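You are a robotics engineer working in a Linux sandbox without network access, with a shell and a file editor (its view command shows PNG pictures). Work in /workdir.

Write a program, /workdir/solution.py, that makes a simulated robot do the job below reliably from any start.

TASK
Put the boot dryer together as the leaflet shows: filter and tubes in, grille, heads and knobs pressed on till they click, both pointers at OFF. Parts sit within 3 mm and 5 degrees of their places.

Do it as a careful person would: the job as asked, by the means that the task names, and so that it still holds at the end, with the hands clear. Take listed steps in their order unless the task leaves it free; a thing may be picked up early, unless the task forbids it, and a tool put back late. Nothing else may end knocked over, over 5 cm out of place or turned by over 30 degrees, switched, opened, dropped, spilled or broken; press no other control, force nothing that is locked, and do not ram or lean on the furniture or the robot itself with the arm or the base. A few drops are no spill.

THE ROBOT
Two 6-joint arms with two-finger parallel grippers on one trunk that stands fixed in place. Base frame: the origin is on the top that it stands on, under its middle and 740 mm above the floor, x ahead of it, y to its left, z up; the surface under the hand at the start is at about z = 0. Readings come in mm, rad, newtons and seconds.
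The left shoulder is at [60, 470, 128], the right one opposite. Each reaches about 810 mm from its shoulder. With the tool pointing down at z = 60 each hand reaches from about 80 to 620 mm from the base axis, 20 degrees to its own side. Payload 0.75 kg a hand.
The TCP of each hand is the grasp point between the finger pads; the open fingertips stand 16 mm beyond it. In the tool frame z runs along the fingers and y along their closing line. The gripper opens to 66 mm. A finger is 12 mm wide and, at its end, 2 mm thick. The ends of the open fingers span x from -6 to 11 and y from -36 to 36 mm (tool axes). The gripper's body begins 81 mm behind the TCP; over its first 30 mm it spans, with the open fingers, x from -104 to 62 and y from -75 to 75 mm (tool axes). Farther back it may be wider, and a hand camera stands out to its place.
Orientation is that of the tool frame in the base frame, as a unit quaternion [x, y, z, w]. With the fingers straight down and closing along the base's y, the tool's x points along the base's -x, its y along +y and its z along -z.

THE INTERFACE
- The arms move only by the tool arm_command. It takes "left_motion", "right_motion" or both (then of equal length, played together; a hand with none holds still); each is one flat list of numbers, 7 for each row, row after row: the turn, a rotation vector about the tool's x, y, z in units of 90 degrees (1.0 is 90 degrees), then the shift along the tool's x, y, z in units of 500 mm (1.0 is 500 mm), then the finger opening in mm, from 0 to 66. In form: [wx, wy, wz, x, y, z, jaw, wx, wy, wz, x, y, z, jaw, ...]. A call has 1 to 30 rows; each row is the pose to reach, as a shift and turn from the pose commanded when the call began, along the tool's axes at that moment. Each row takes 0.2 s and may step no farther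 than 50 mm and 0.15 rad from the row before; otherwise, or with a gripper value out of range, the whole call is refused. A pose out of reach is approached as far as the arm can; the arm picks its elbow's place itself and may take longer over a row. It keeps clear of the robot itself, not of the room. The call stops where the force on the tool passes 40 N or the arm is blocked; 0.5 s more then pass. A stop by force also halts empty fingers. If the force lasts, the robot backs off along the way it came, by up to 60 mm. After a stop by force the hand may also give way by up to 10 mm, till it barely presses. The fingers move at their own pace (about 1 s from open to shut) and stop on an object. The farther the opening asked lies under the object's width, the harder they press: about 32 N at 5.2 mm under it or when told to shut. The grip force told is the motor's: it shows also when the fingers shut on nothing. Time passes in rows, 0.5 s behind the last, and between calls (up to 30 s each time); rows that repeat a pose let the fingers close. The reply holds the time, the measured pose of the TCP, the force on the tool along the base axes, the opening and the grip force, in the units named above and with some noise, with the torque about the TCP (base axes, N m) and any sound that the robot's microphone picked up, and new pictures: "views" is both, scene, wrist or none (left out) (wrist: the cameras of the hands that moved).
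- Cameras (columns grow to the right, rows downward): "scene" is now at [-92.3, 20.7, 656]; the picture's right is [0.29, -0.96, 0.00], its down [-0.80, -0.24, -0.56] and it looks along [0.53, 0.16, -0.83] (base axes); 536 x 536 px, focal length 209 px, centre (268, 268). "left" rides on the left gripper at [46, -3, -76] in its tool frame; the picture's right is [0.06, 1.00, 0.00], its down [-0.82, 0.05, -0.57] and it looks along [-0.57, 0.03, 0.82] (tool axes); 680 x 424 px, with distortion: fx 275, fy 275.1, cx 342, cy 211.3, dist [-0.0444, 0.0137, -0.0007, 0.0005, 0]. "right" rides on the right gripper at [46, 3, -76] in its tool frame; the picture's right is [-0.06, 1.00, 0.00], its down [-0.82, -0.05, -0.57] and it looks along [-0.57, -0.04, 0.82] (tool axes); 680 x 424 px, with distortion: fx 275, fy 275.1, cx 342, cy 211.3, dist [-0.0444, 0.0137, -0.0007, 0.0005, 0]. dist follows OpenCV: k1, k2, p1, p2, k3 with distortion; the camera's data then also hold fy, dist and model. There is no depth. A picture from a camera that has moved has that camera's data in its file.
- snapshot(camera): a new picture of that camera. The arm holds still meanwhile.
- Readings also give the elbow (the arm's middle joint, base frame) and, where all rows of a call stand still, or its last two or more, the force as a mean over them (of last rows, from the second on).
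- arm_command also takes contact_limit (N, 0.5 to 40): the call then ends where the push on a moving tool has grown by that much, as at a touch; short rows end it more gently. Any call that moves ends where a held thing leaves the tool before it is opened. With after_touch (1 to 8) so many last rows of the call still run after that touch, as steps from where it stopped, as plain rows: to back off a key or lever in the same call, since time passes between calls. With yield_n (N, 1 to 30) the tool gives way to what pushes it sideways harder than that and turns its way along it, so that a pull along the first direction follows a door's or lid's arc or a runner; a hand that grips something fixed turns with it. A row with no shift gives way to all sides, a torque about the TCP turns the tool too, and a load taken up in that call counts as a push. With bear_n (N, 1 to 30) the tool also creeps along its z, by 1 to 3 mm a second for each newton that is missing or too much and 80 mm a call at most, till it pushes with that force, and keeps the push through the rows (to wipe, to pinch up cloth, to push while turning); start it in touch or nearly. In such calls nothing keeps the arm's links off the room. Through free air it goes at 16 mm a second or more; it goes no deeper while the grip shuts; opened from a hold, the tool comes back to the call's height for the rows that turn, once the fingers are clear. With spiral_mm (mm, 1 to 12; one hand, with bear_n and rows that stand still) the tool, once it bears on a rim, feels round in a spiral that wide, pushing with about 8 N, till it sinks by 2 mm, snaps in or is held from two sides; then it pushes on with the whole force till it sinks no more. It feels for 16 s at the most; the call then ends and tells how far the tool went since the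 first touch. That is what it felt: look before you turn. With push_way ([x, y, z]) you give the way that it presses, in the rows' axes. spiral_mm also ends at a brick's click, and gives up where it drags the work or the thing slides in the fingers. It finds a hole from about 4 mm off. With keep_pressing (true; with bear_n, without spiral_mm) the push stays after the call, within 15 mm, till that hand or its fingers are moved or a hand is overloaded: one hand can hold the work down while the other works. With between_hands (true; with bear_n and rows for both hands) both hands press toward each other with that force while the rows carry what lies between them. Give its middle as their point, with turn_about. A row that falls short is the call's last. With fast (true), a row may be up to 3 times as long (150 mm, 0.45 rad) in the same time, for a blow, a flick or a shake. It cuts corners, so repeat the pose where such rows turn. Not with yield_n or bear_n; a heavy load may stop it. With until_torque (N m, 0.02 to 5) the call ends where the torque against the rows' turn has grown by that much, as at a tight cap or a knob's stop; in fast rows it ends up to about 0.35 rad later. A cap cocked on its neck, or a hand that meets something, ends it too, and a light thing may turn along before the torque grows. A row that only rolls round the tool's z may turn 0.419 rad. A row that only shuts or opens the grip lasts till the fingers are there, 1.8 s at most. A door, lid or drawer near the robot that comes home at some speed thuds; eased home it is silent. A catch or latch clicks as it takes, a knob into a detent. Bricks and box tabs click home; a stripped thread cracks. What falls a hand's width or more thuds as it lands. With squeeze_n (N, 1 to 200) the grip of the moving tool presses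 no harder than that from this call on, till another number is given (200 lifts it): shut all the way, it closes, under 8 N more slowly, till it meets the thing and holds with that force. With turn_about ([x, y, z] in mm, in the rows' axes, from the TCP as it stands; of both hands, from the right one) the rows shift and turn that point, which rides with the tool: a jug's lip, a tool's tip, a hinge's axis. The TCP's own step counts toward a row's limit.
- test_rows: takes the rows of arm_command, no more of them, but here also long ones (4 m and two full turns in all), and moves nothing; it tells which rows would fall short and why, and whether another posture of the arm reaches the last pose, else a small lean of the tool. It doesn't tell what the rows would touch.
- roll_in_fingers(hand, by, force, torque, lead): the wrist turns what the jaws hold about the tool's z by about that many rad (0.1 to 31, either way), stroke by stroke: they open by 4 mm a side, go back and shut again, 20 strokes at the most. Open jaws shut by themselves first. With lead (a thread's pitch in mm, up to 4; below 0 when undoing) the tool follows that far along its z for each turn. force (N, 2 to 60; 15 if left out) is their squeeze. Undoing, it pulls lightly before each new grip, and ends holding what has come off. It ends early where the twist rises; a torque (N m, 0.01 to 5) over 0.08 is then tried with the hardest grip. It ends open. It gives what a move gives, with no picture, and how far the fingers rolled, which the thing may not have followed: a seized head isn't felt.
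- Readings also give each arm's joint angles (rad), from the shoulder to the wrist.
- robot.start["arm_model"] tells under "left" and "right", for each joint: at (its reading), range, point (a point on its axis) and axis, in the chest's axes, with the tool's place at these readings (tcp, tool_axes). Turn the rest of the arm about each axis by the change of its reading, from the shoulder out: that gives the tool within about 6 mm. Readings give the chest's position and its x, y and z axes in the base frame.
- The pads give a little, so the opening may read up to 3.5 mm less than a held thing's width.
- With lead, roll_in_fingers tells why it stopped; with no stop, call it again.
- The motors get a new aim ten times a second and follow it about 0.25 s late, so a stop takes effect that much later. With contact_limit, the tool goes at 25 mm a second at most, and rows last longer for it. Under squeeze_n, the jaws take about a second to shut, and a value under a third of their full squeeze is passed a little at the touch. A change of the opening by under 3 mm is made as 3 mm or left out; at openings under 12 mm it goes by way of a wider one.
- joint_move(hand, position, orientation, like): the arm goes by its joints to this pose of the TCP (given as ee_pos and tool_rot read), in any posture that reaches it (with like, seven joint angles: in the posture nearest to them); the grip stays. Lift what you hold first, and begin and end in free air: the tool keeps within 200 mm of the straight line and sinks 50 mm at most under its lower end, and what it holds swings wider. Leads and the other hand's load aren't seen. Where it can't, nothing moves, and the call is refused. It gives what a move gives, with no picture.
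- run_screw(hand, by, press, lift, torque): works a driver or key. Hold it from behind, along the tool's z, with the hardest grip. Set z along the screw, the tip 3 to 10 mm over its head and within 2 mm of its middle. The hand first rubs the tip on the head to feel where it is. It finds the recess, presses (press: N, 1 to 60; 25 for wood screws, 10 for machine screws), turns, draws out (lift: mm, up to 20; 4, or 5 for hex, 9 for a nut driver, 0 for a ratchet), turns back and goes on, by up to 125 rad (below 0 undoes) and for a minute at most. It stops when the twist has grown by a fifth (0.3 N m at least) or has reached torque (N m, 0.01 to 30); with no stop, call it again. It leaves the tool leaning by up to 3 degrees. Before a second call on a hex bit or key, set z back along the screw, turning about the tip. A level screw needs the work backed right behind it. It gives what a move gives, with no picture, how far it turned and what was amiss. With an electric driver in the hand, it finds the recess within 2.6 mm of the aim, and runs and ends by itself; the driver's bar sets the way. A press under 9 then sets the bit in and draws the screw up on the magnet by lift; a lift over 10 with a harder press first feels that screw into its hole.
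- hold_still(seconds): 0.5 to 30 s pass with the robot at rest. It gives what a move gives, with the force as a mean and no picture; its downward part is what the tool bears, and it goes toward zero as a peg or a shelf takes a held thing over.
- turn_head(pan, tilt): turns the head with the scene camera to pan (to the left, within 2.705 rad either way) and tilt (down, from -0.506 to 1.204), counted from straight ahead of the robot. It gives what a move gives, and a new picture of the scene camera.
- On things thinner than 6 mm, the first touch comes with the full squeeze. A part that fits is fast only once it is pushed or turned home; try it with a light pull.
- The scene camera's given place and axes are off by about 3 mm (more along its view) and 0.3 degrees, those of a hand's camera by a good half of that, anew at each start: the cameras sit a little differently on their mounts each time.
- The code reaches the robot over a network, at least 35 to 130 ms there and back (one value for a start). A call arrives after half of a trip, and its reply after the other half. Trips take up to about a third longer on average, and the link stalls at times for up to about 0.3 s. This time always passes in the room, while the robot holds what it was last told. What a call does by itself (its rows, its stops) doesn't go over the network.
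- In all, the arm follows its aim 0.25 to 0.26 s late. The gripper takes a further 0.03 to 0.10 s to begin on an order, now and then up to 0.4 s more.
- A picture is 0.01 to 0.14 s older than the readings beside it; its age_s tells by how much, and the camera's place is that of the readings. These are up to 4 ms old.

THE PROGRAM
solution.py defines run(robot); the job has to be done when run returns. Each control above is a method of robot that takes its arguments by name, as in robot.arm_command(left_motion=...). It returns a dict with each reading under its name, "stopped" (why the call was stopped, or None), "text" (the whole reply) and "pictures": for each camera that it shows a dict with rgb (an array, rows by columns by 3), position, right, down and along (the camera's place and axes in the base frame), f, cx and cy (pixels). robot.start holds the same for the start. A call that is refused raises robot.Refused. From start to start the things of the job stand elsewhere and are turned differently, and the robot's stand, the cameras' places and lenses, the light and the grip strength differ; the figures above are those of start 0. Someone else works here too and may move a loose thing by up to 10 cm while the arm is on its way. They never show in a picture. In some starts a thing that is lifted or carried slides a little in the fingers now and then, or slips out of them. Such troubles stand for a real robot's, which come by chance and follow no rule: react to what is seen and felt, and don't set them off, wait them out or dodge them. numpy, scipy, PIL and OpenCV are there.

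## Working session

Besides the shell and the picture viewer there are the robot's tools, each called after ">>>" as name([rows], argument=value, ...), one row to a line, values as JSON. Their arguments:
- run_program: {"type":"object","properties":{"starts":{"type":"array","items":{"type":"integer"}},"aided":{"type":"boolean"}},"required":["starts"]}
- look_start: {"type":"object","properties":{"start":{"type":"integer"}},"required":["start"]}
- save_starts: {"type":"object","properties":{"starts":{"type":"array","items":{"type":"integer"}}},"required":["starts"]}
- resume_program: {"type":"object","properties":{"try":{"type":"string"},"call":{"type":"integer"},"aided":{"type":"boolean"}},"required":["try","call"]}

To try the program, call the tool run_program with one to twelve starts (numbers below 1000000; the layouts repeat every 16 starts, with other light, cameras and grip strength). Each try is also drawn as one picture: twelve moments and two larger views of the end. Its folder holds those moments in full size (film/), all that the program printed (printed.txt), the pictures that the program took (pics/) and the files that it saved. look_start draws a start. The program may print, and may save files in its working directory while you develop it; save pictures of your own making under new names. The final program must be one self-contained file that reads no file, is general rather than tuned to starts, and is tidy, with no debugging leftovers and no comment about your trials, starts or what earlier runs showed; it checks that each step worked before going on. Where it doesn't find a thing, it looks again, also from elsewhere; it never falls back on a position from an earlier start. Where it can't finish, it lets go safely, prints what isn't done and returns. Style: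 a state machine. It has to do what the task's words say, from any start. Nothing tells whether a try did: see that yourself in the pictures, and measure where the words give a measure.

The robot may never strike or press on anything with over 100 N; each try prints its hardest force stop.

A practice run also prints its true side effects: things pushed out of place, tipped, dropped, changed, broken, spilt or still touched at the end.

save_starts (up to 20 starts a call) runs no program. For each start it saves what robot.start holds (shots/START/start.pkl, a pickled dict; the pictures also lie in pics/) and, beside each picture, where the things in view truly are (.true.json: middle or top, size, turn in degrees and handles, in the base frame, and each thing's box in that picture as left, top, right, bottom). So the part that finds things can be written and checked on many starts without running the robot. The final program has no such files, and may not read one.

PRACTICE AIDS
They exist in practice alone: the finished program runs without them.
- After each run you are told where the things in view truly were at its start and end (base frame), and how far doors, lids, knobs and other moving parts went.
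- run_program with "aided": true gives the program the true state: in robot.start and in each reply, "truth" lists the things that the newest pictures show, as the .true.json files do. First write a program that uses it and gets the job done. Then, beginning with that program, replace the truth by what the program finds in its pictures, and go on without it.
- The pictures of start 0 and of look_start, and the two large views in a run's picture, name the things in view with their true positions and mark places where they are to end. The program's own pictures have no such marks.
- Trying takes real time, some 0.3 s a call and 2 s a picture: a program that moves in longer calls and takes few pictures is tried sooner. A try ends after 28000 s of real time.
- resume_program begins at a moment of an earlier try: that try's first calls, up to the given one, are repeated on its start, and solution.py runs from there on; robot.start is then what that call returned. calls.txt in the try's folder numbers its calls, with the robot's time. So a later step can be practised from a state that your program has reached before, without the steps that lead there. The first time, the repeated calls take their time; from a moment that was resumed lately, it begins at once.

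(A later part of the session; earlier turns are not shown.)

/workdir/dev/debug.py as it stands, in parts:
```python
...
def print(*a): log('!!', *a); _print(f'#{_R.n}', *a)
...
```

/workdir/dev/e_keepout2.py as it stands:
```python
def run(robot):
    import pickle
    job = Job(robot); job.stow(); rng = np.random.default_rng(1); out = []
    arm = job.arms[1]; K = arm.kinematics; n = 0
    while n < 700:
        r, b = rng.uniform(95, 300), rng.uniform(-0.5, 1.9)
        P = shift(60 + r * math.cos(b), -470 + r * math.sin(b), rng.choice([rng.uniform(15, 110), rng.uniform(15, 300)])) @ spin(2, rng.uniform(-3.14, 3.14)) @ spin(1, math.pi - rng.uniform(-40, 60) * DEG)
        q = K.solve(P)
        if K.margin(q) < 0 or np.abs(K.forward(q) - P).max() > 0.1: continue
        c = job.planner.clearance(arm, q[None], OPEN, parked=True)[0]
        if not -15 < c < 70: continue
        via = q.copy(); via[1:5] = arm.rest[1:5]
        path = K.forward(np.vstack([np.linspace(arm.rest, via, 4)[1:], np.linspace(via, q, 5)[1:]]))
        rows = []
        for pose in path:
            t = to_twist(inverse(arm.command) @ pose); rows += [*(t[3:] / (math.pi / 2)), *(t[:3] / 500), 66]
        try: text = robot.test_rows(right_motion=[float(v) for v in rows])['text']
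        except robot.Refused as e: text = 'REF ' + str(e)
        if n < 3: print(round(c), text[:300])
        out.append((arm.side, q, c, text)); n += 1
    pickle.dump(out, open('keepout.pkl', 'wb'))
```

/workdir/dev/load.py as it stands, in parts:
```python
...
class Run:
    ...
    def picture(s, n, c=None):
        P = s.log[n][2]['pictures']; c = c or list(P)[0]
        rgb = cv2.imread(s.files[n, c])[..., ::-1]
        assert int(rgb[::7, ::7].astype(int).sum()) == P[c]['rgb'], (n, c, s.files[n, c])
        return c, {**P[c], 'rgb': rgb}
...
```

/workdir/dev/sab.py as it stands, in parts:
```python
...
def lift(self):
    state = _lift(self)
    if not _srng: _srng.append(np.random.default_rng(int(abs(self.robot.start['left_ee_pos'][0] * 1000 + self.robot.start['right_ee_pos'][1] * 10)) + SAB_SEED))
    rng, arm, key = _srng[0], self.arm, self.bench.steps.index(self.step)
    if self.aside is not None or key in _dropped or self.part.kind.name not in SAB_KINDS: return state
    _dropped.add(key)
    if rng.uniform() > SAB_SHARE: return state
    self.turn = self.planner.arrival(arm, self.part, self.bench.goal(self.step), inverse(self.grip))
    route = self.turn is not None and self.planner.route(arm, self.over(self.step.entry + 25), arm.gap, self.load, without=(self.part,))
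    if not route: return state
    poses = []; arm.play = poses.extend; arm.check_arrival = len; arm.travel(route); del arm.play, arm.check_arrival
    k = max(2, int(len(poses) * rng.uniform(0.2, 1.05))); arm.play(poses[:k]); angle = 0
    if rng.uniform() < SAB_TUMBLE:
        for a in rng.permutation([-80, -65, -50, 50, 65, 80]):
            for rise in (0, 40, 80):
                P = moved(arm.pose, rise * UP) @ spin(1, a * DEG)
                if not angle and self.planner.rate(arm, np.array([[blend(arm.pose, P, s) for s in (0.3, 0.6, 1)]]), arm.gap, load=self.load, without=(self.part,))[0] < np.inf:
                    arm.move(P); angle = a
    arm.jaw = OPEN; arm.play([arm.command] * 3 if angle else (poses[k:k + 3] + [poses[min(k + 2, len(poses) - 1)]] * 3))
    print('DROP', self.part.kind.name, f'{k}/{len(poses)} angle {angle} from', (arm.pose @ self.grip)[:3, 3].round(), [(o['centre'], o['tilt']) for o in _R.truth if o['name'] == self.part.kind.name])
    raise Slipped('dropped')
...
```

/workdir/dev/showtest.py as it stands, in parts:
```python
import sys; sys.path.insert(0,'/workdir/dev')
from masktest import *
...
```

View /tmp/a.png

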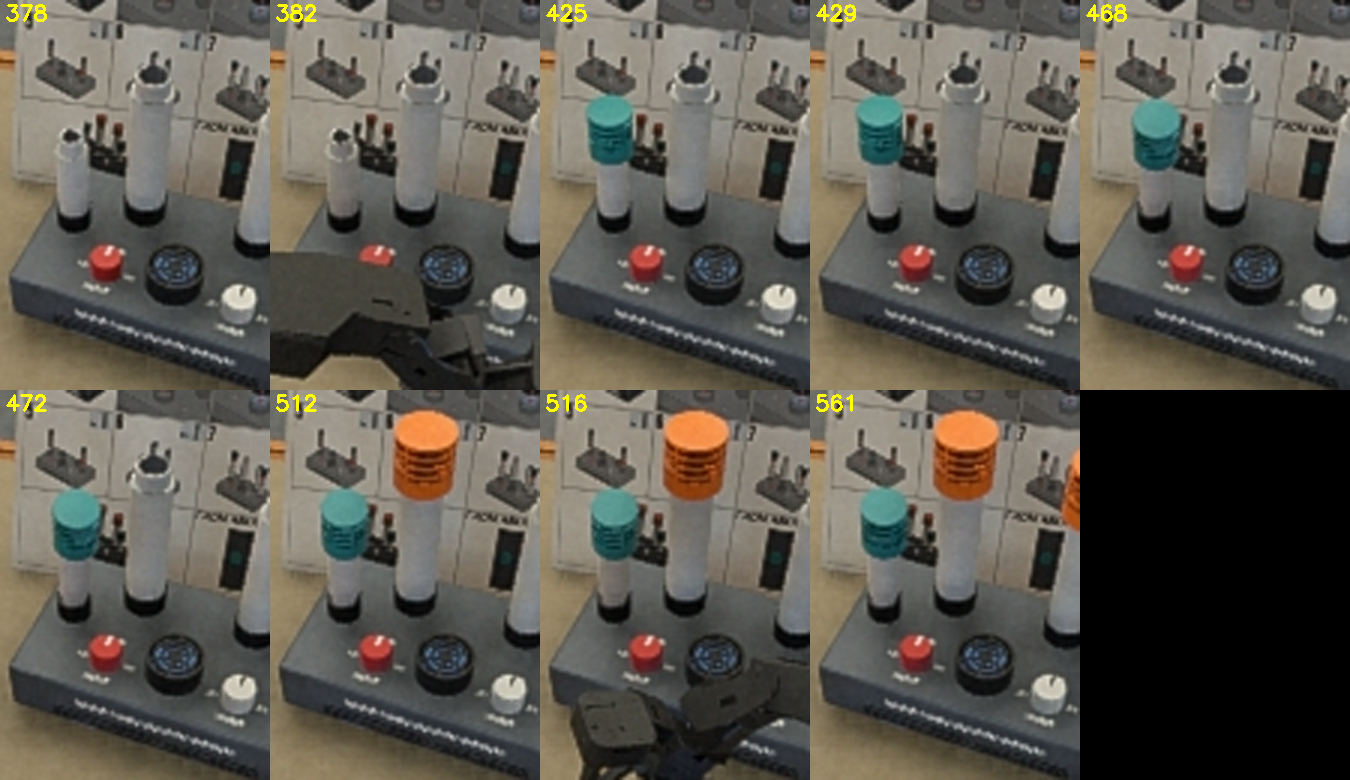

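```bash
cd /workdir && sed -n 500,528p runs/047_start459/trace.txt | cut -c1-170; cat > /tmp/seq.py <<'E'
import sys; sys.path.insert(0,'/workdir/dev')
from showtest import *
R = Run('047_start459')
out=[]
for n,c in sorted(R.files):
    if c=='right' and 440<n<468:
        img=np.ascontiguousarray(R.picture(n,c)[1]['rgb'][...,::-1])
        cv2.putText(img,str(n),(5,20),0,0.7,(0,255,255),2); out.append(img)
while len(out)%2: out.append(out[0]*0)
cv2.imwrite('/tmp/a.png',np.vstack([np.hstack(out[i:i+2]) for i in range(0,len(out),2)]))
for n in range(456,467):
    name,kw,r=R.log[n]
    if 'clock' in r: print(n, r['clock'], {k:v for k,v in kw.items() if 'motion' not in k}, len(kw.get('right_motion',[]))//7, r['right_ee_pos'], r['right_contact_force'], r['right_finger_gap'], r['right_gripper_force'], r['left_ee_pos'])
E
python3 /tmp/seq.py
```

```text
   #444 fit glove head: m=0.91 n=76 s=0.40 d=[-0.1  0.1  0. ] [ 0.2  0.1 -0. ]
   pads in part [ 1.3  1.2 25.4] gap 40.2 glove head@[421.3 -82.3 211.1] lean 0 yaw -3.8 
   #444 fit glove tube: m=0.89 n=100 s=0.46 d=[ 0.   0.7 -0.1] [ 0.1  0.  -0. ]
   settled [ 0.1 -0.4  0.5] [-0.1  0.   0. ] #446
#446 t=681.5 cpu=64 PRESS
   #447 push 0 h=12.1 off [0.4 0.3] F [4.2 4.5 1.1] gap 40.2
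   #448 push 0 h=8.6 off [0.4 0.7] F [4.1 4.4 4.6] gap 40.2
   #449 push 0 h=7.8 off [0.5 0.6] F [3.1 3.  4.2] gap 40.2
   #450 push 4 h=7.7 off [-0.8 -0.7] F [-1.2 -0.5  2.1] gap 40.2
   #451 push 7 h=7.3 off [-1.  -0.6] F [0.2 1.  4.8] gap 40.2
   #452 push 10 h=4.7 off [-2.  -1.1] F [0.8 0.8 6.7] gap 40.2
   #453 push 8 h=4.2 off [-2.3 -1.1] F [0.3 0.6 6.8] gap 40.2
   #454 push 11 h=3.8 off [-2.1 -1.3] F [-1.1 -1.2  9.5] gap 40.5
   #455 push 15 h=2.9 off [-2. -1.] F [ 1.7  2.4 15. ] gap 40.5
   #456 push 14 h=2.8 off [-2.  -0.9] F [ 0.6  0.7 13.4] gap 40.5
   #457 push 17 h=2.1 off [-1.9 -1.1] F [ 0.4  0.3 16. ] gap 40.5
   #458 push 21 h=1.5 off [-1.9 -1. ] F [ 2.4  1.6 20.8] gap 40.2
   #459 t=696.1 arm_command {} | heard: snap
   #459 push 24 h=-2.6 off [-2.5 -2. ] F [ 0.9 -0.3 21.4] gap 40.5
#459 t=696.1 cpu=64 STROKE
#465 t=705.3 cpu=64 VERIFY
   #466 fit dryer base: m=0.79 n=127 s=0.42 d=[-0.9  0.2  0.9] [0.1 0.2 0.1]
   #466 fit glove head: m=0.94 n=137 s=0.48 d=[ 0.7  1.1 -2.6] [-0.3  0.9  0. ]
   RESULT glove head@[419.9 -80.5 182.3] lean 1 yaw -3.5 rel [ 1.  -0.  -2.5] survey turn -60.0 
#466 t=705.3 cpu=64 SURVEY
   #468 fit-scene dryer base: m=0.90 n=267 s=0.50 d=[-0.9  1.4  0. ] [-0.  0.  0.]
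#468 t=711.9 cpu=65 CALIBRATE
#468 t=711.9 cpu=65 CHOOSE
#468 t=711.9 cpu=65 APPROACH left boot head@[ 84.9 272.6  25. ] lean 0 yaw 0.0 tilt 37 aside=False
456 692.6 {} 2 [417.4, -77.0, 196.9] [0.6, 0.7, 13.4] 40.5 33.6 [300.2, 515.6, 345.2]
457 693.7 {} 2 [417.6, -77.3, 196.2] [0.4, 0.3, 16.0] 40.5 33.3 [300.1, 515.4, 345.5]
458 694.9 {} 3 [417.5, -77.1, 195.6] [2.4, 1.6, 20.8] 40.2 33.0 [300.1, 515.5, 345.5]
459 696.1 {} 3 [417.1, -77.9, 191.5] [0.9, -0.3, 21.4] 40.5 33.6 [300.1, 515.5, 345.5]
460 698.0 {} 6 [417.6, -77.7, 191.7] [2.8, 3.8, 2.6] 40.2 33.0 [300.1, 515.5, 345.5]
461 699.0 {'squeeze_n': 2} 2 [417.6, -77.7, 191.8] [2.9, 3.9, 1.3] 41.1 4.3 [300.0, 515.5, 345.5]
462 700.1 {} 2 [417.7, -76.7, 191.4] [4.7, 4.8, 4.9] 41.1 5.0 [300.0, 515.5, 345.5]
463 702.0 {} 4 [417.1, -77.6, 188.1] [1.4, 0.4, 3.5] 41.4 2.4 [300.0, 515.5, 345.6]
464 703.3 {'squeeze_n': 200} 1 [415.8, -78.2, 184.9] [-0.8, -1.3, 2.0] 66.0 0.0 [300.0, 515.5, 345.6]
465 705.3 {} 7 [404.1, -91.4, 232.7] [0.3, 1.3, -2.0] 66.0 0.0 [300.0, 515.5, 345.6]
```

View /tmp/a.png

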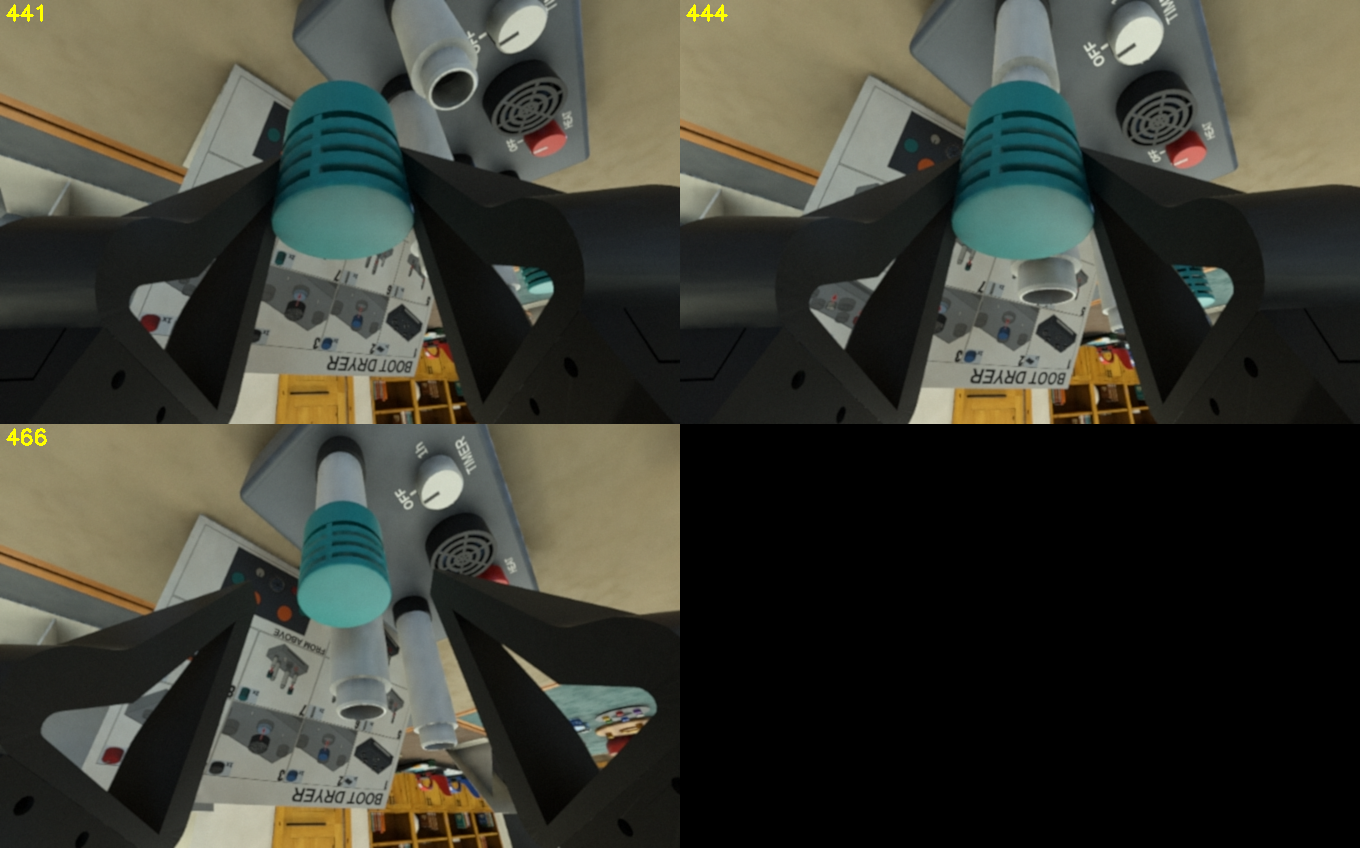

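```bash
cd /workdir && sed -n '457,468p' runs/047_start459/calls.txt | cut -c1-150; cat > solution.py <<'E'
def run(robot):
    pass
E
```

```text
457 693.7 s arm_command
458 694.9 s arm_command
459 696.1 s arm_command
460 698.0 s arm_command
461 699.0 s arm_command
462 700.1 s arm_command
463 702.0 s arm_command
464 703.3 s arm_command
465 705.3 s arm_command
466 705.5 s snapshot
467 711.9 s arm_command
468 712.0 s snapshot
```

>>> resume_program(try="047_start459", call=460)

```text
start 459: the program ran to its end; ended at 698 s after 0 calls; force stops 0; side effects: dry glove head0 is still touched; picture: runs/048_start459/film.png
truly, at the start (base frame, mm): dryer base middle [435.0, 41.0, 44.0], turned -100.0 degrees; air filter middle [257.0, 196.0, 11.0], turned -16.0 degrees; boot tube middle [486.0, 402.0, 83.0], turned -114.0 degrees; boot tube middle [397.0, 272.0, 83.0], turned -14.0 degrees; glove tube middle [332.0, 343.0, 55.0], turned -9.0 degrees; glove tube middle [268.0, 310.0, 55.0], turned -44.0 degrees; filter grille middle [264.0, 108.0, 14.0], turned -76.0 degrees; heat knob middle [272.0, -133.0, 11.0], turned -27.0 degrees; timer knob middle [171.0, -140.0, 11.0], turned 95.0 degrees; boot head middle [164.0, 160.0, 25.0], turned -172.0 degrees; boot head middle [88.0, 272.0, 25.0], turned -77.0 degrees; glove head middle [127.0, -63.0, 23.0], turned -115.0 degrees; glove head middle [197.0, -31.0, 23.0], turned -84.0 degrees; leaflet middle [669.0, 61.0, 133.0], turned -89.0 degrees
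truly, at the end (base frame, mm): dryer base middle [435.0, 41.0, 44.0], turned -100.0 degrees; air filter middle [399.0, 47.0, 77.0], turned 4.0 degrees; boot tube middle [489.0, 93.0, 149.0], turned -141.0 degrees; boot tube middle [468.0, -25.0, 149.0], turned 74.0 degrees; glove tube middle [418.0, -82.0, 121.0], turned 49.0 degrees; glove tube middle [452.0, 158.0, 133.0], turned -160.0 degrees; filter grille middle [399.0, 47.0, 80.0], turned -66.0 degrees; heat knob middle [401.0, 116.0, 77.0], turned -100.0 degrees; timer knob middle [378.0, -18.0, 77.0], turned -99.0 degrees; boot head middle [164.0, 160.0, 25.0], turned -172.0 degrees; boot head middle [88.0, 272.0, 25.0], turned -77.0 degrees; glove head middle [418.0, -83.0, 183.0], turned -119.0 degrees; glove head middle [441.0, 152.0, 195.0], turned -147.0 degrees; leaflet middle [669.0, 61.0, 133.0], turned -89.0 degrees
```

```bash
cd /workdir && cat solution.py
```

```text
def run(robot):
    pass
```

>>> resume_program(try="047_start459", call=458)

```text
start 459: the program ran to its end; ended at 695 s after 0 calls; force stops 0; side effects: dry glove head0 is still touched; picture: runs/049_start459/film.png
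truly, at the start (base frame, mm): dryer base middle [435.0, 41.0, 44.0], turned -100.0 degrees; air filter middle [257.0, 196.0, 11.0], turned -16.0 degrees; boot tube middle [486.0, 402.0, 83.0], turned -114.0 degrees; boot tube middle [397.0, 272.0, 83.0], turned -14.0 degrees; glove tube middle [332.0, 343.0, 55.0], turned -9.0 degrees; glove tube middle [268.0, 310.0, 55.0], turned -44.0 degrees; filter grille middle [264.0, 108.0, 14.0], turned -76.0 degrees; heat knob middle [272.0, -133.0, 11.0], turned -27.0 degrees; timer knob middle [171.0, -140.0, 11.0], turned 95.0 degrees; boot head middle [164.0, 160.0, 25.0], turned -172.0 degrees; boot head middle [88.0, 272.0, 25.0], turned -77.0 degrees; glove head middle [127.0, -63.0, 23.0], turned -115.0 degrees; glove head middle [197.0, -31.0, 23.0], turned -84.0 degrees; leaflet middle [669.0, 61.0, 133.0], turned -89.0 degrees
truly, at the end (base frame, mm): dryer base middle [435.0, 41.0, 44.0], turned -100.0 degrees; air filter middle [399.0, 47.0, 77.0], turned 4.0 degrees; boot tube middle [489.0, 93.0, 149.0], turned -141.0 degrees; boot tube middle [468.0, -25.0, 149.0], turned 74.0 degrees; glove tube middle [418.0, -82.0, 121.0], turned 49.0 degrees; glove tube middle [452.0, 157.0, 133.0], turned -160.0 degrees; filter grille middle [399.0, 47.0, 80.0], turned -66.0 degrees; heat knob middle [401.0, 116.0, 77.0], turned -100.0 degrees; timer knob middle [378.0, -18.0, 77.0], turned -99.0 degrees; boot head middle [164.0, 160.0, 25.0], turned -172.0 degrees; boot head middle [88.0, 272.0, 25.0], turned -77.0 degrees; glove head middle [418.0, -83.0, 187.0], turned -119.0 degrees; glove head middle [441.0, 151.0, 195.0], turned -147.0 degrees; leaflet middle [669.0, 61.0, 133.0], turned -89.0 degrees
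```

>>> resume_program(try="047_start459", call=446)

```text
start 459: the program ran to its end; ended at 682 s after 0 calls; force stops 0; side effects: dry glove head0 is still touched; picture: runs/050_start459/film.png
truly, at the start (base frame, mm): dryer base middle [435.0, 41.0, 44.0], turned -100.0 degrees; air filter middle [257.0, 196.0, 11.0], turned -16.0 degrees; boot tube middle [486.0, 402.0, 83.0], turned -114.0 degrees; boot tube middle [397.0, 272.0, 83.0], turned -14.0 degrees; glove tube middle [332.0, 343.0, 55.0], turned -9.0 degrees; glove tube middle [268.0, 310.0, 55.0], turned -44.0 degrees; filter grille middle [264.0, 108.0, 14.0], turned -76.0 degrees; heat knob middle [272.0, -133.0, 11.0], turned -27.0 degrees; timer knob middle [171.0, -140.0, 11.0], turned 95.0 degrees; boot head middle [164.0, 160.0, 25.0], turned -172.0 degrees; boot head middle [88.0, 272.0, 25.0], turned -77.0 degrees; glove head middle [127.0, -63.0, 23.0], turned -115.0 degrees; glove head middle [197.0, -31.0, 23.0], turned -84.0 degrees; leaflet middle [669.0, 61.0, 133.0], turned -89.0 degrees
truly, at the end (base frame, mm): dryer base middle [435.0, 41.0, 44.0], turned -100.0 degrees; air filter middle [399.0, 47.0, 77.0], turned 4.0 degrees; boot tube middle [489.0, 93.0, 149.0], turned -141.0 degrees; boot tube middle [468.0, -25.0, 149.0], turned 74.0 degrees; glove tube middle [419.0, -82.0, 121.0], turned 49.0 degrees; glove tube middle [460.0, 162.0, 121.0], turned -57.0 degrees; filter grille middle [399.0, 47.0, 80.0], turned -66.0 degrees; heat knob middle [401.0, 116.0, 77.0], turned -100.0 degrees; timer knob middle [378.0, -18.0, 77.0], turned -99.0 degrees; boot head middle [164.0, 160.0, 25.0], turned -172.0 degrees; boot head middle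 [88.0, 272.0, 25.0], turned -77.0 degrees; glove head middle [418.0, -83.0, 204.0], turned -119.0 degrees; glove head middle [460.0, 162.0, 183.0], turned -39.0 degrees; leaflet middle [669.0, 61.0, 133.0], turned -89.0 degrees
```

>>> resume_program(try="047_start459", call=451)

```text
start 459: the program ran to its end; ended at 687 s after 0 calls; force stops 0; side effects: dry glove head0 is still touched; picture: runs/051_start459/film.png
truly, at the start (base frame, mm): dryer base middle [435.0, 41.0, 44.0], turned -100.0 degrees; air filter middle [257.0, 196.0, 11.0], turned -16.0 degrees; boot tube middle [486.0, 402.0, 83.0], turned -114.0 degrees; boot tube middle [397.0, 272.0, 83.0], turned -14.0 degrees; glove tube middle [332.0, 343.0, 55.0], turned -9.0 degrees; glove tube middle [268.0, 310.0, 55.0], turned -44.0 degrees; filter grille middle [264.0, 108.0, 14.0], turned -76.0 degrees; heat knob middle [272.0, -133.0, 11.0], turned -27.0 degrees; timer knob middle [171.0, -140.0, 11.0], turned 95.0 degrees; boot head middle [164.0, 160.0, 25.0], turned -172.0 degrees; boot head middle [88.0, 272.0, 25.0], turned -77.0 degrees; glove head middle [127.0, -63.0, 23.0], turned -115.0 degrees; glove head middle [197.0, -31.0, 23.0], turned -84.0 degrees; leaflet middle [669.0, 61.0, 133.0], turned -89.0 degrees
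truly, at the end (base frame, mm): dryer base middle [435.0, 41.0, 44.0], turned -100.0 degrees; air filter middle [399.0, 47.0, 77.0], turned 4.0 degrees; boot tube middle [489.0, 93.0, 149.0], turned -141.0 degrees; boot tube middle [468.0, -25.0, 149.0], turned 74.0 degrees; glove tube middle [418.0, -83.0, 121.0], turned 49.0 degrees; glove tube middle [460.0, 162.0, 121.0], turned -57.0 degrees; filter grille middle [399.0, 47.0, 80.0], turned -66.0 degrees; heat knob middle [401.0, 116.0, 77.0], turned -100.0 degrees; timer knob middle [378.0, -18.0, 77.0], turned -99.0 degrees; boot head middle [164.0, 160.0, 25.0], turned -172.0 degrees; boot head middle [88.0, 272.0, 25.0], turned -77.0 degrees; glove head middle [417.0, -83.0, 193.0], turned -119.0 degrees; glove head middle [460.0, 162.0, 183.0], turned -39.0 degrees; leaflet middle [669.0, 61.0, 133.0], turned -89.0 degrees
```

```bash
cd /workdir && cp /tmp/final_v2.py solution.py; cat src/b_shapes.py
```

```text
# ---------------------------------------------------------------- the things of the job

@dataclass(frozen=True)
class Kind:
    """A round part. Its profile lists the corners (radius, z) of its outer wall from the bottom up.

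    The marks are further circles (radius, z) that tell its ends apart. The grips are heights for the fingertips.
    A part that sinks deeper than they can follow is let go proud of its seat. Steepest is the most, in degrees,
    that the hand may lean to put it in.
    """
    name: str
    colour: str
    profile: tuple
    grips: tuple
    marks: tuple = ()
    bore: float = 0.0
    steepest: float = 90.0
    clicks: bool = False
    pointer: bool = False
    proud: float = 0.0

    @property
    def radius(self):
        return max(radius for radius, _ in self.profile)

    @property
    def height(self):
        return self.profile[-1][1]

    @property
    def solids(self):
        """The upright cylinders (x, y, radius, bottom, top) that fill the part."""
        return [(0.0, 0.0, min(below, above), bottom, top)
                for (below, bottom), (above, top) in zip(self.profile, self.profile[1:]) if top > bottom]

    @property
    def middle(self):
        return shift(z=self.height / 2)

    @property
    def flip(self):
        """The turn that sets the part on its head."""
        return shift(z=self.height) @ spin(0, math.pi)

    def edges(self, eye):
        pieces = [circle(0, 0, radius, z) for radius, z in self.profile]
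        pieces += [flanks(*solid, eye) for solid in self.solids]
        if self.bore:
            pieces.append(circle(0, 0, self.bore, self.height))
        return np.vstack(pieces)


class Marked:
    """A kind of part with its marks among its edges, unless the eye sees them edge-on."""

    def __init__(self, kind):
        self.kind, self.solids = kind, kind.solids

    def edges(self, eye):
        marks = [circle(0, 0, radius, z) for radius, z in self.kind.marks if abs(unit(eye - z * UP)[2]) > 0.25]
        return np.vstack([self.kind.edges(eye)] + marks)


def circle(x, y, radius, z, count=64):
    """Edge samples of a level circle. A row holds a point, its tangent and the way to the brighter side, if known."""
    angle = np.linspace(0, 2 * math.pi, count, endpoint=False)
    out = np.c_[np.cos(angle), np.sin(angle), np.zeros(count)]
    return np.c_[out * radius + (x, y, z), np.cross(UP, out), np.zeros((count, 3))]


def line(start, end, spacing, normal=(0, 0, 0)):
    """Edge samples between two points. With the normal of a surface, its brighter side lies to the left."""
    points = np.linspace(start, end, 1 + round(np.linalg.norm(end - start) / spacing))[1:-1]
    tangent = unit(end - start)
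    return np.c_[points, np.tile([*tangent, *np.cross(normal, tangent)], (len(points), 1))]


def flanks(x, y, radius, bottom, top, eye, dark=False):
    """Edge samples of the two lines that outline an upright cylinder from the eye."""
    bearing = math.atan2(eye[1] - y, eye[0] - x)
    opening = math.acos(min(1.0, radius / max(math.hypot(eye[0] - x, eye[1] - y), 1e-6)))
    heights = np.arange(bottom + 2, top - 1, 2.0 if top - bottom < 60 else 3.0) if opening > 0.5 else []
    rows = []
    for angle in (bearing - opening, bearing + opening):
        c, s = math.cos(angle), math.sin(angle)
        rows += [(x + radius * c, y + radius * s, z, 0, 0, 1, c * dark, s * dark, 0) for z in heights]
    return np.reshape(rows, (-1, 9))


KNOB = ((16, 0), (16, 19.3), (14.8, 20.5))
FILTER = Kind("air filter", "blue", ((19.6, 0), (21, 1.5), (21, 20.5), (19.6, 22)), (10,), steepest=45, proud=5)
GRILLE = Kind("filter grille", "black", ((29, 0), (29, 27)), (7,),
              ((26.6, 0), (22.2, 27), (18.2, 27), (15.3, 27)), steepest=45, clicks=True)
HEAT_KNOB = Kind("heat knob", "red", KNOB, (5,), ((4.8, 0),), steepest=45, clicks=True, pointer=True)
TIMER_KNOB = Kind("timer knob", "white", KNOB, (5,), ((4.8, 0),), steepest=45, clicks=True, pointer=True)
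GLOVE_TUBE = Kind("glove tube", "white",
                  ((12.8, 0), (12.8, 20.5), (15.5, 20.5), (15.5, 94.4), (11.5, 94.4), (11.5, 108.5), (10.3, 110)),
                  (50, 68), bore=9)
BOOT_TUBE = Kind("boot tube", "white",
                 ((17.3, 0), (17.3, 20.5), (20, 20.5), (20, 149.2), (16, 149.2), (16, 163.5), (14.8, 165)),
                 (100, 122), bore=13.6)
GLOVE_HEAD = Kind("glove head", "teal", ((21, 0), (21, 46)), (14,), ((13.2, 0),), clicks=True)
BOOT_HEAD = Kind("boot head", "orange", ((27, 0), (27, 50)), (16,), ((17.7, 0),), clicks=True)


class Housing:
    """The dryer's base. Its x runs to the right and its y to the back, where the pointers' OFF lies."""
    name = "dryer base"
    LOW, HIGH = np.array([-160.0, -92.0, 0.0]), np.array([160.0, 88.0, 66.0])
    DECK, ROUNDING = 66.0, 8.0
    COLLARS = ((-60, 43, 22.5, 18.5, 88), (60, 43, 22.5, 18.5, 88), (-124, 3, 18, 14, 88), (124, 3, 18, 14, 88),
               (0, -38, 25, 22.5, 78))
    SHAFTS = [(-68, -48, 3, 66, 81), (68, -48, 3, 66, 81)]
    solids = [(x, y, outer, 66.0, top) for x, y, outer, _, top in COLLARS]

    def hides(self, points, eye):
        """Which of the points lie in the box or behind it."""
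        with np.errstate(divide="ignore", invalid="ignore"):
            ends = np.sort([(self.LOW - points) / (eye - points), (self.HIGH - points) / (eye - points)], 0)
        return np.maximum(ends[0].max(-1), 0.02) <= np.minimum(ends[1].min(-1), 1)

    def skyline(self, eye):
        """Edge samples where the deck's rounded borders curve away from the eye."""
        low, high = self.LOW + self.ROUNDING, self.HIGH - self.ROUNDING
        corners = np.array([(low[0], low[1], high[2]), (high[0], low[1], high[2]), high, (low[0], high[1], high[2])])
        for start, end in zip(corners, np.roll(corners, -1, 0)):
            out = np.cross(unit(end - start), UP)
            back, rise = (start - eye) @ out, (eye - start)[2]
            slope = math.atan2(rise, back) - math.asin(self.ROUNDING / max(math.hypot(back, rise), self.ROUNDING))
            if 0 < slope < 76 * DEG:
                offset = self.ROUNDING * (math.sin(slope) * out + math.cos(slope) * UP)
                yield line(start + offset, end + offset, 7)

    def edges(self, eye):
        pieces = list(self.skyline(eye))
        for x, y, *_ in self.SHAFTS:
            tick = np.array([(-1.4, 16.6, 0), (1.4, 16.6, 0), (1.4, 22.3, 0), (-1.4, 22.3, 0)]) + (x, y, self.DECK)
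            pieces += [line(start, end, 0.9, UP) for start, end in zip(tick, np.roll(tick, -1, 0))]
        for x, y, outer, inner, top in self.COLLARS:
            rim, foot, mouth = circle(x, y, outer, top, 48), circle(x, y, outer, self.DECK, 48), \
                circle(x, y, inner, top, 48)
            out = np.cross(rim[:, 3:6], UP)
            rim[:, 6:], foot[:, 6:], mouth[:, 6:] = UP, -UP, out
            near = (unit(eye - rim[:, :3]) * out).sum(1) > 0.12
            dark_inside = ((unit(eye - mouth[:, :3]) * out).sum(1) < -0.12) | (top > 80)
            pieces += [rim[near], foot[near], mouth[dark_inside], flanks(x, y, outer, self.DECK, top, eye, dark=True)]
        return np.vstack(pieces)


class Leaflet:
    """The leaflet's stand: a sheet that leans back along y from its lower edge, with props behind it."""
    name = "leaflet"
    HALF_WIDTH, DEPTH, HEIGHT, SLANT = 210.0, 193.0, 265.0, 30 * DEG
    solids = []

    def sheet(self, across, up):
        """Points of the sheet, by their distances from its middle line and from its lower edge."""
        return np.array([(x, way * math.sin(self.SLANT), way * math.cos(self.SLANT)) for x in across for way in up])

    def distance(self, points):
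        half = np.array([self.HALF_WIDTH, self.DEPTH / 2, self.HEIGHT / 2])
        before = points[..., 2] * math.sin(self.SLANT) - points[..., 1] * math.cos(self.SLANT)
        return np.maximum(before, box_distance(np.abs(points - half * (0, 1, 1)) - half))


HOUSING, LEAFLET = Housing(), Leaflet()


@dataclass(eq=False)
class Thing:
    kind: object
    pose: np.ndarray
    aimed: bool = False
    inspected: bool = False
```

```bash
cd /workdir && cat src/c_vision.py
```

```text
# ---------------------------------------------------------------- pictures

FINGER_OUTLINE = np.array([[10.5, -0.3, 17.5], [10.5, 3, 17.5], [22.5, 28, -39], [25, 28, -46], [25, 90, -46],
                           [-24, 90, -62], [-22, 0.8, -60], [-2, -0.3, 12]])
GLARE = 230


class View:
    """A picture with its lens. Its pose is the camera's: x to the right, y down, z along the view."""

    def __init__(self, picture):
        self.rgb = cv2.GaussianBlur(np.asarray(picture["rgb"], np.float32), (0, 0), 0.6)
        self.size = np.array(self.rgb.shape[1::-1])
        self.focal = np.array([picture["f"], picture.get("fy", picture["f"])])
        self.centre = np.array([picture["cx"], picture["cy"]])
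        self.lens = np.array(picture.get("dist", np.zeros(5)))
        axes = Rotation.from_matrix(np.array([picture["right"], picture["down"], picture["along"]]).T)
        self.pose = make_pose(axes.as_matrix(), picture["position"])
        self.covered = np.zeros(self.rgb.shape[:2], np.uint8)
        self.blockers = []

    def pixels(self, points):
        """Projects points that are given in the camera's frame."""
        flat = np.clip(points[..., :2] / np.maximum(points[..., 2:], 1.0), -4, 4)
        x, y = flat[..., 0], flat[..., 1]
        k1, k2, p1, p2 = self.lens[:4]
        square = np.minimum(x * x + y * y, 2.5)
        radial = 1 + k1 * square + k2 * square ** 2
        bent = np.stack([x * radial + 2 * p1 * x * y + p2 * (square + 2 * x * x),
                         y * radial + 2 * p2 * x * y + p1 * (square + 2 * y * y)], -1)
        return bent * self.focal + self.centre

    def project(self, points):
        return self.pixels(apply(inverse(self.pose), points))

    def cover_fingers(self, mount, gap):
        for side in (-1, 1):
            outline = (FINGER_OUTLINE + (0, gap / 2, 0)) * (1, side, 1)
            dense = np.vstack([np.linspace(a, b, 8) for a, b in zip(outline, np.roll(outline, -1, 0))])
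            cv2.fillPoly(self.covered, [np.round(self.pixels(apply(inverse(mount), dense))).astype(np.int32)], 1)
        self.covered = cv2.dilate(self.covered, np.ones((9, 9), np.uint8))

    def hull(self, points):
        """A mask of the pixels that the convex hull of the points fills."""
        local = apply(inverse(self.pose), points)
        mask = np.zeros_like(self.covered)
        if (local[:, 2] > 20).sum() > 2:
            cv2.fillConvexPoly(mask, cv2.convexHull(np.round(self.pixels(local[local[:, 2] > 20])).astype(np.int32)), 1)
        return mask

    def lookup(self, image, pixels):
        index = np.clip(np.round(pixels).astype(int), 0, self.size - 1)
        return image[index[..., 1], index[..., 0]]

    def sample(self, image, pixels):
        grid = pixels.reshape(len(pixels), -1, 2).astype(np.float32)
        values = cv2.remap(image, grid[..., 0], grid[..., 1], cv2.INTER_LINEAR, borderMode=cv2.BORDER_REPLICATE)
        return values.reshape(pixels.shape[:-1] + image.shape[2:])

    def shows(self, pixels):
        inside = ((pixels > 3) & (pixels < self.size - 4)).all(-1)
        return inside & (self.lookup(self.covered, pixels) == 0)


def hidden_by(solids, points, eye, growth):
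    """Which points lie behind one of the upright cylinders (x, y, radius, bottom, top), seen from the eye."""
    ray = eye - points
    rise = np.where(np.abs(ray[:, 2]) < 1e-6, 1e-6, ray[:, 2])
    run = np.maximum((ray[:, :2] ** 2).sum(1), 1e-9)
    hidden = np.zeros(len(points), bool)
    for x, y, radius, bottom, top in solids:
        ends = np.sort([(bottom - growth - points[:, 2]) / rise, (top + growth - points[:, 2]) / rise], 0)
        offset = points[:, :2] - (x, y)
        first, last = np.maximum(ends[0], 0), np.minimum(ends[1], 1)
        share = np.clip(-(offset * ray[:, :2]).sum(1) / run, first, np.maximum(first, last))
        hidden |= (first < last) & (np.linalg.norm(offset + share[:, None] * ray[:, :2], axis=1) < radius + growth)
    return hidden


def in_sight(view, thing, points):
    """Which of the points, given in the base frame, no other known thing hides."""
    clear = np.ones(len(points), bool)
    for other in view.blockers:
        if other is not thing:
            local = inverse(other.pose)
            own, eye = apply(local, points), apply(local, view.pose[:3, 3])
            clear &= ~hidden_by(other.kind.solids, own, eye, 1.0)
            if other.kind is HOUSING:
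                clear &= ~HOUSING.hides(own, eye)
    return clear


class Outline:
    """The visible edges of a thing at a trial pose, as they fall into a picture."""

    def __init__(self, view, thing, pose):
        local = inverse(view.pose) @ pose
        eye = inverse(local)[:3, 3]
        edges = thing.kind.edges(eye)
        edges = edges[~hidden_by(thing.kind.solids, edges[:, :3], eye, -0.05)]
        pixels = view.pixels(apply(local, edges[:, :3]))
        edges = edges[view.shows(pixels) & in_sight(view, thing, apply(pose, edges[:, :3]))]
        points = edges[:, :3]
        self.pixels = view.pixels(apply(local, points))

        def flow(directions):
            return (view.pixels(apply(local, points + 0.01 * directions)) - self.pixels) / 0.01

        self.along = unit(flow(edges[:, 3:6]))
        self.normal = self.along[:, ::-1] * (-1, 1)
        self.polarity = np.sign((flow(edges[:, 6:]) * self.normal).sum(1))
        self.flow = np.stack([flow(axis) for axis in np.eye(3)]
                             + [flow(np.cross(axis, points) / 100) * 100 for axis in np.eye(3)], -1)

    def strength(self, steps):
        """How strong an edge of the expected sort each colour step across the outline is."""
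        polarity = self.polarity.reshape((-1,) + (1,) * (steps.ndim - 2))
        return np.where(polarity == 0, np.sqrt((steps ** 2).mean(-1)), np.maximum(polarity * steps.mean(-1), 0))

    def profiles(self, view, reach):
        """The edge strength on a short line across each sample, in half pixels."""
        offsets = np.arange(-reach - 1, reach + 1.1, 0.5)
        line = self.pixels[:, None] + self.normal[:, None] * offsets[:, None]
        colours = sum(view.sample(view.rgb, line + aside * self.along[:, None]) for aside in (-1, 0, 1)) / 3
        strength = self.strength(colours[:, 2:] - colours[:, :-2])
        return offsets[1:-1], strength * view.shows(line[:, 1:-1])


@dataclass
class Fit:
    """Count is the number of outline samples that tell something, and matched their share that lies on edges."""
    twist: np.ndarray
    covariance: np.ndarray
    matched: float
    count: int
    score: float


def rough_poses(view, thing, covariance):
    """A few twists within the uncertainty that lay the thing's outline on edges of the picture."""
    outline = Outline(view, thing, thing.pose)
    if len(outline.pixels) < 12:
        return []
    root = np.linalg.cholesky(covariance)
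    doubt = np.sqrt(((outline.flow @ root) ** 2).sum((1, 2)).mean())
    starts = [np.zeros(6)]
    if doubt < 2:
        return starts
    smooth = cv2.GaussianBlur(view.rgb, (0, 0), min(2.2, 0.7 + doubt / 8))
    slopes = [cv2.Sobel(smooth, -1, *order) / 8 * (view.covered == 0)[..., None] for order in ((1, 0), (0, 1))]
    random = np.random.default_rng(0)

    def rate(draws):
        pixels = outline.pixels[:, None] + np.einsum("nij,kj->nki", outline.flow, draws @ root.T)
        steps = sum(view.lookup(slopes[i], pixels) * outline.normal[:, i, None, None] for i in (0, 1))
        strength = outline.strength(steps)
        return (strength / (strength + 2.5)).mean(0) - 0.002 * (draws ** 2).sum(1)

    draws = random.normal(size=(int(min(5000, 400 + 12 * doubt ** 2)), 6)) * 1.4
    rating = rate(draws)
    for _ in range(3):
        best = draws[rating.argmax()]
        for scale in (4, 2):
            near = best + random.normal(size=(120, 6)) * min(0.7, scale / doubt)
            near[0] = best
            best = near[rate(near).argmax()]
        starts.append(root @ best)
        apart = np.abs(outline.flow[::6] @ root @ (draws - best).T).max(1).mean(0)
        rating[apart < 4] = -1
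    return starts


def refine_pose(view, thing, covariance, twist):
    prior = inverse(covariance)
    for width in (2.5, 1.2, 0.7):
        outline = Outline(view, thing, thing.pose @ from_twist(twist))
        count = len(outline.pixels)
        if count < 12:
            return None
        offsets, strength = outline.profiles(view, math.ceil(2.5 * width))
        before, middle, after = strength[:, :-2], strength[:, 1:-1], strength[:, 2:]
        peaks = np.where((middle >= before) & (middle > after) & (middle > 1.5), middle / (middle + 5), 0)
        places = offsets[1:-1] + 0.25 * (before - after) / np.minimum(before - 2 * middle + after, -1e-6)
        jacobian = np.einsum("ni,nij->nj", outline.normal, outline.flow)
        step, rows = np.zeros(6), np.arange(count)
        for _ in range(5):
            misses = np.where(peaks > 0, places, 99) - (jacobian @ step)[:, None]
            support = peaks / (1 + (misses / width) ** 2) ** 2
            chosen = support.argmax(1)
            weight, miss = support[rows, chosen], misses[rows, chosen]
            information = jacobian.T @ (jacobian * weight[:, None])
            step += np.linalg.solve(information + prior, jacobian.T @ (weight * miss) - prior @ (twist + step))
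        twist = to_twist(from_twist(twist) @ from_twist(step))
    found = (np.abs(miss) < 0.8) & (peaks[rows, chosen] > 0.3)
    burnt_out = ~found & (view.lookup(view.rgb, outline.pixels).min(-1) > GLARE)
    telling = count - round(0.75 * burnt_out.sum())
    score = (weight.sum() - 0.5 * twist @ prior @ twist) / (count + 20)
    return Fit(twist, inverse(information + prior), float(found.sum() / telling), telling, score)


def fit_thing(view, thing, covariance):
    """The twist that takes the thing's pose to where the picture shows it, or None if it is out of view."""
    fits = [refine_pose(view, thing, covariance, start) for start in rough_poses(view, thing, covariance)]
    return max((fit for fit in fits if fit), key=lambda fit: fit.score, default=None)


def right_way_round(view, part):
    """By how many edge samples the picture speaks for the part's ends being as they are thought, and not swapped."""
    view = copy.copy(view)
    view.blockers = [thing for thing in view.blockers if thing is not part]
    fits = [refine_pose(view, Thing(Marked(part.kind), pose), spread(1, 1, 1, 0.01, 0.01, 0.001), np.zeros(6))
            for pose in (part.pose, part.pose @ part.kind.flip)]
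    return np.subtract(*[(fit.matched - 0.5) * fit.count if fit else 0.0 for fit in fits])


def pointer_angle(view, knob):
    """The way that the stripe on a knob points, in the knob's frame, or None if it doesn't show."""
    def green(angles, along, across):
        points = np.c_[grid(along, across), np.full(len(along) * len(across), knob.kind.height + 0.4)]
        pixels = view.project(apply(knob.pose, points @ spin(2, -angles)[:, :3, :3]))
        return view.sample(view.rgb, pixels)[..., 1] * (1 if knob.kind.colour == "red" else -1)

    if unit(apply(inverse(knob.pose), view.pose[:3, 3]) - knob.kind.height * UP)[2] < math.sin(18 * DEG):
        return None
    angles, along, across = np.arange(0, 360, 2) * DEG, np.linspace(5.5, 13, 12), np.linspace(-3.5, 3.5, 29)
    rays = green(angles, along, [-1, 0, 1]).mean(1)
    plain, angle = np.median(rays), angles[rays.argmax()]
    if rays.max() - plain < 20:
        return None
    stripe = green(np.array([angle]), along, across).reshape(len(along), -1) - plain
    weight = np.maximum(stripe - 0.4 * stripe.max(1, keepdims=True), 1e-6)
    return angle + math.atan(np.polyfit(along, weight @ across / weight.sum(1), 1)[0])
```

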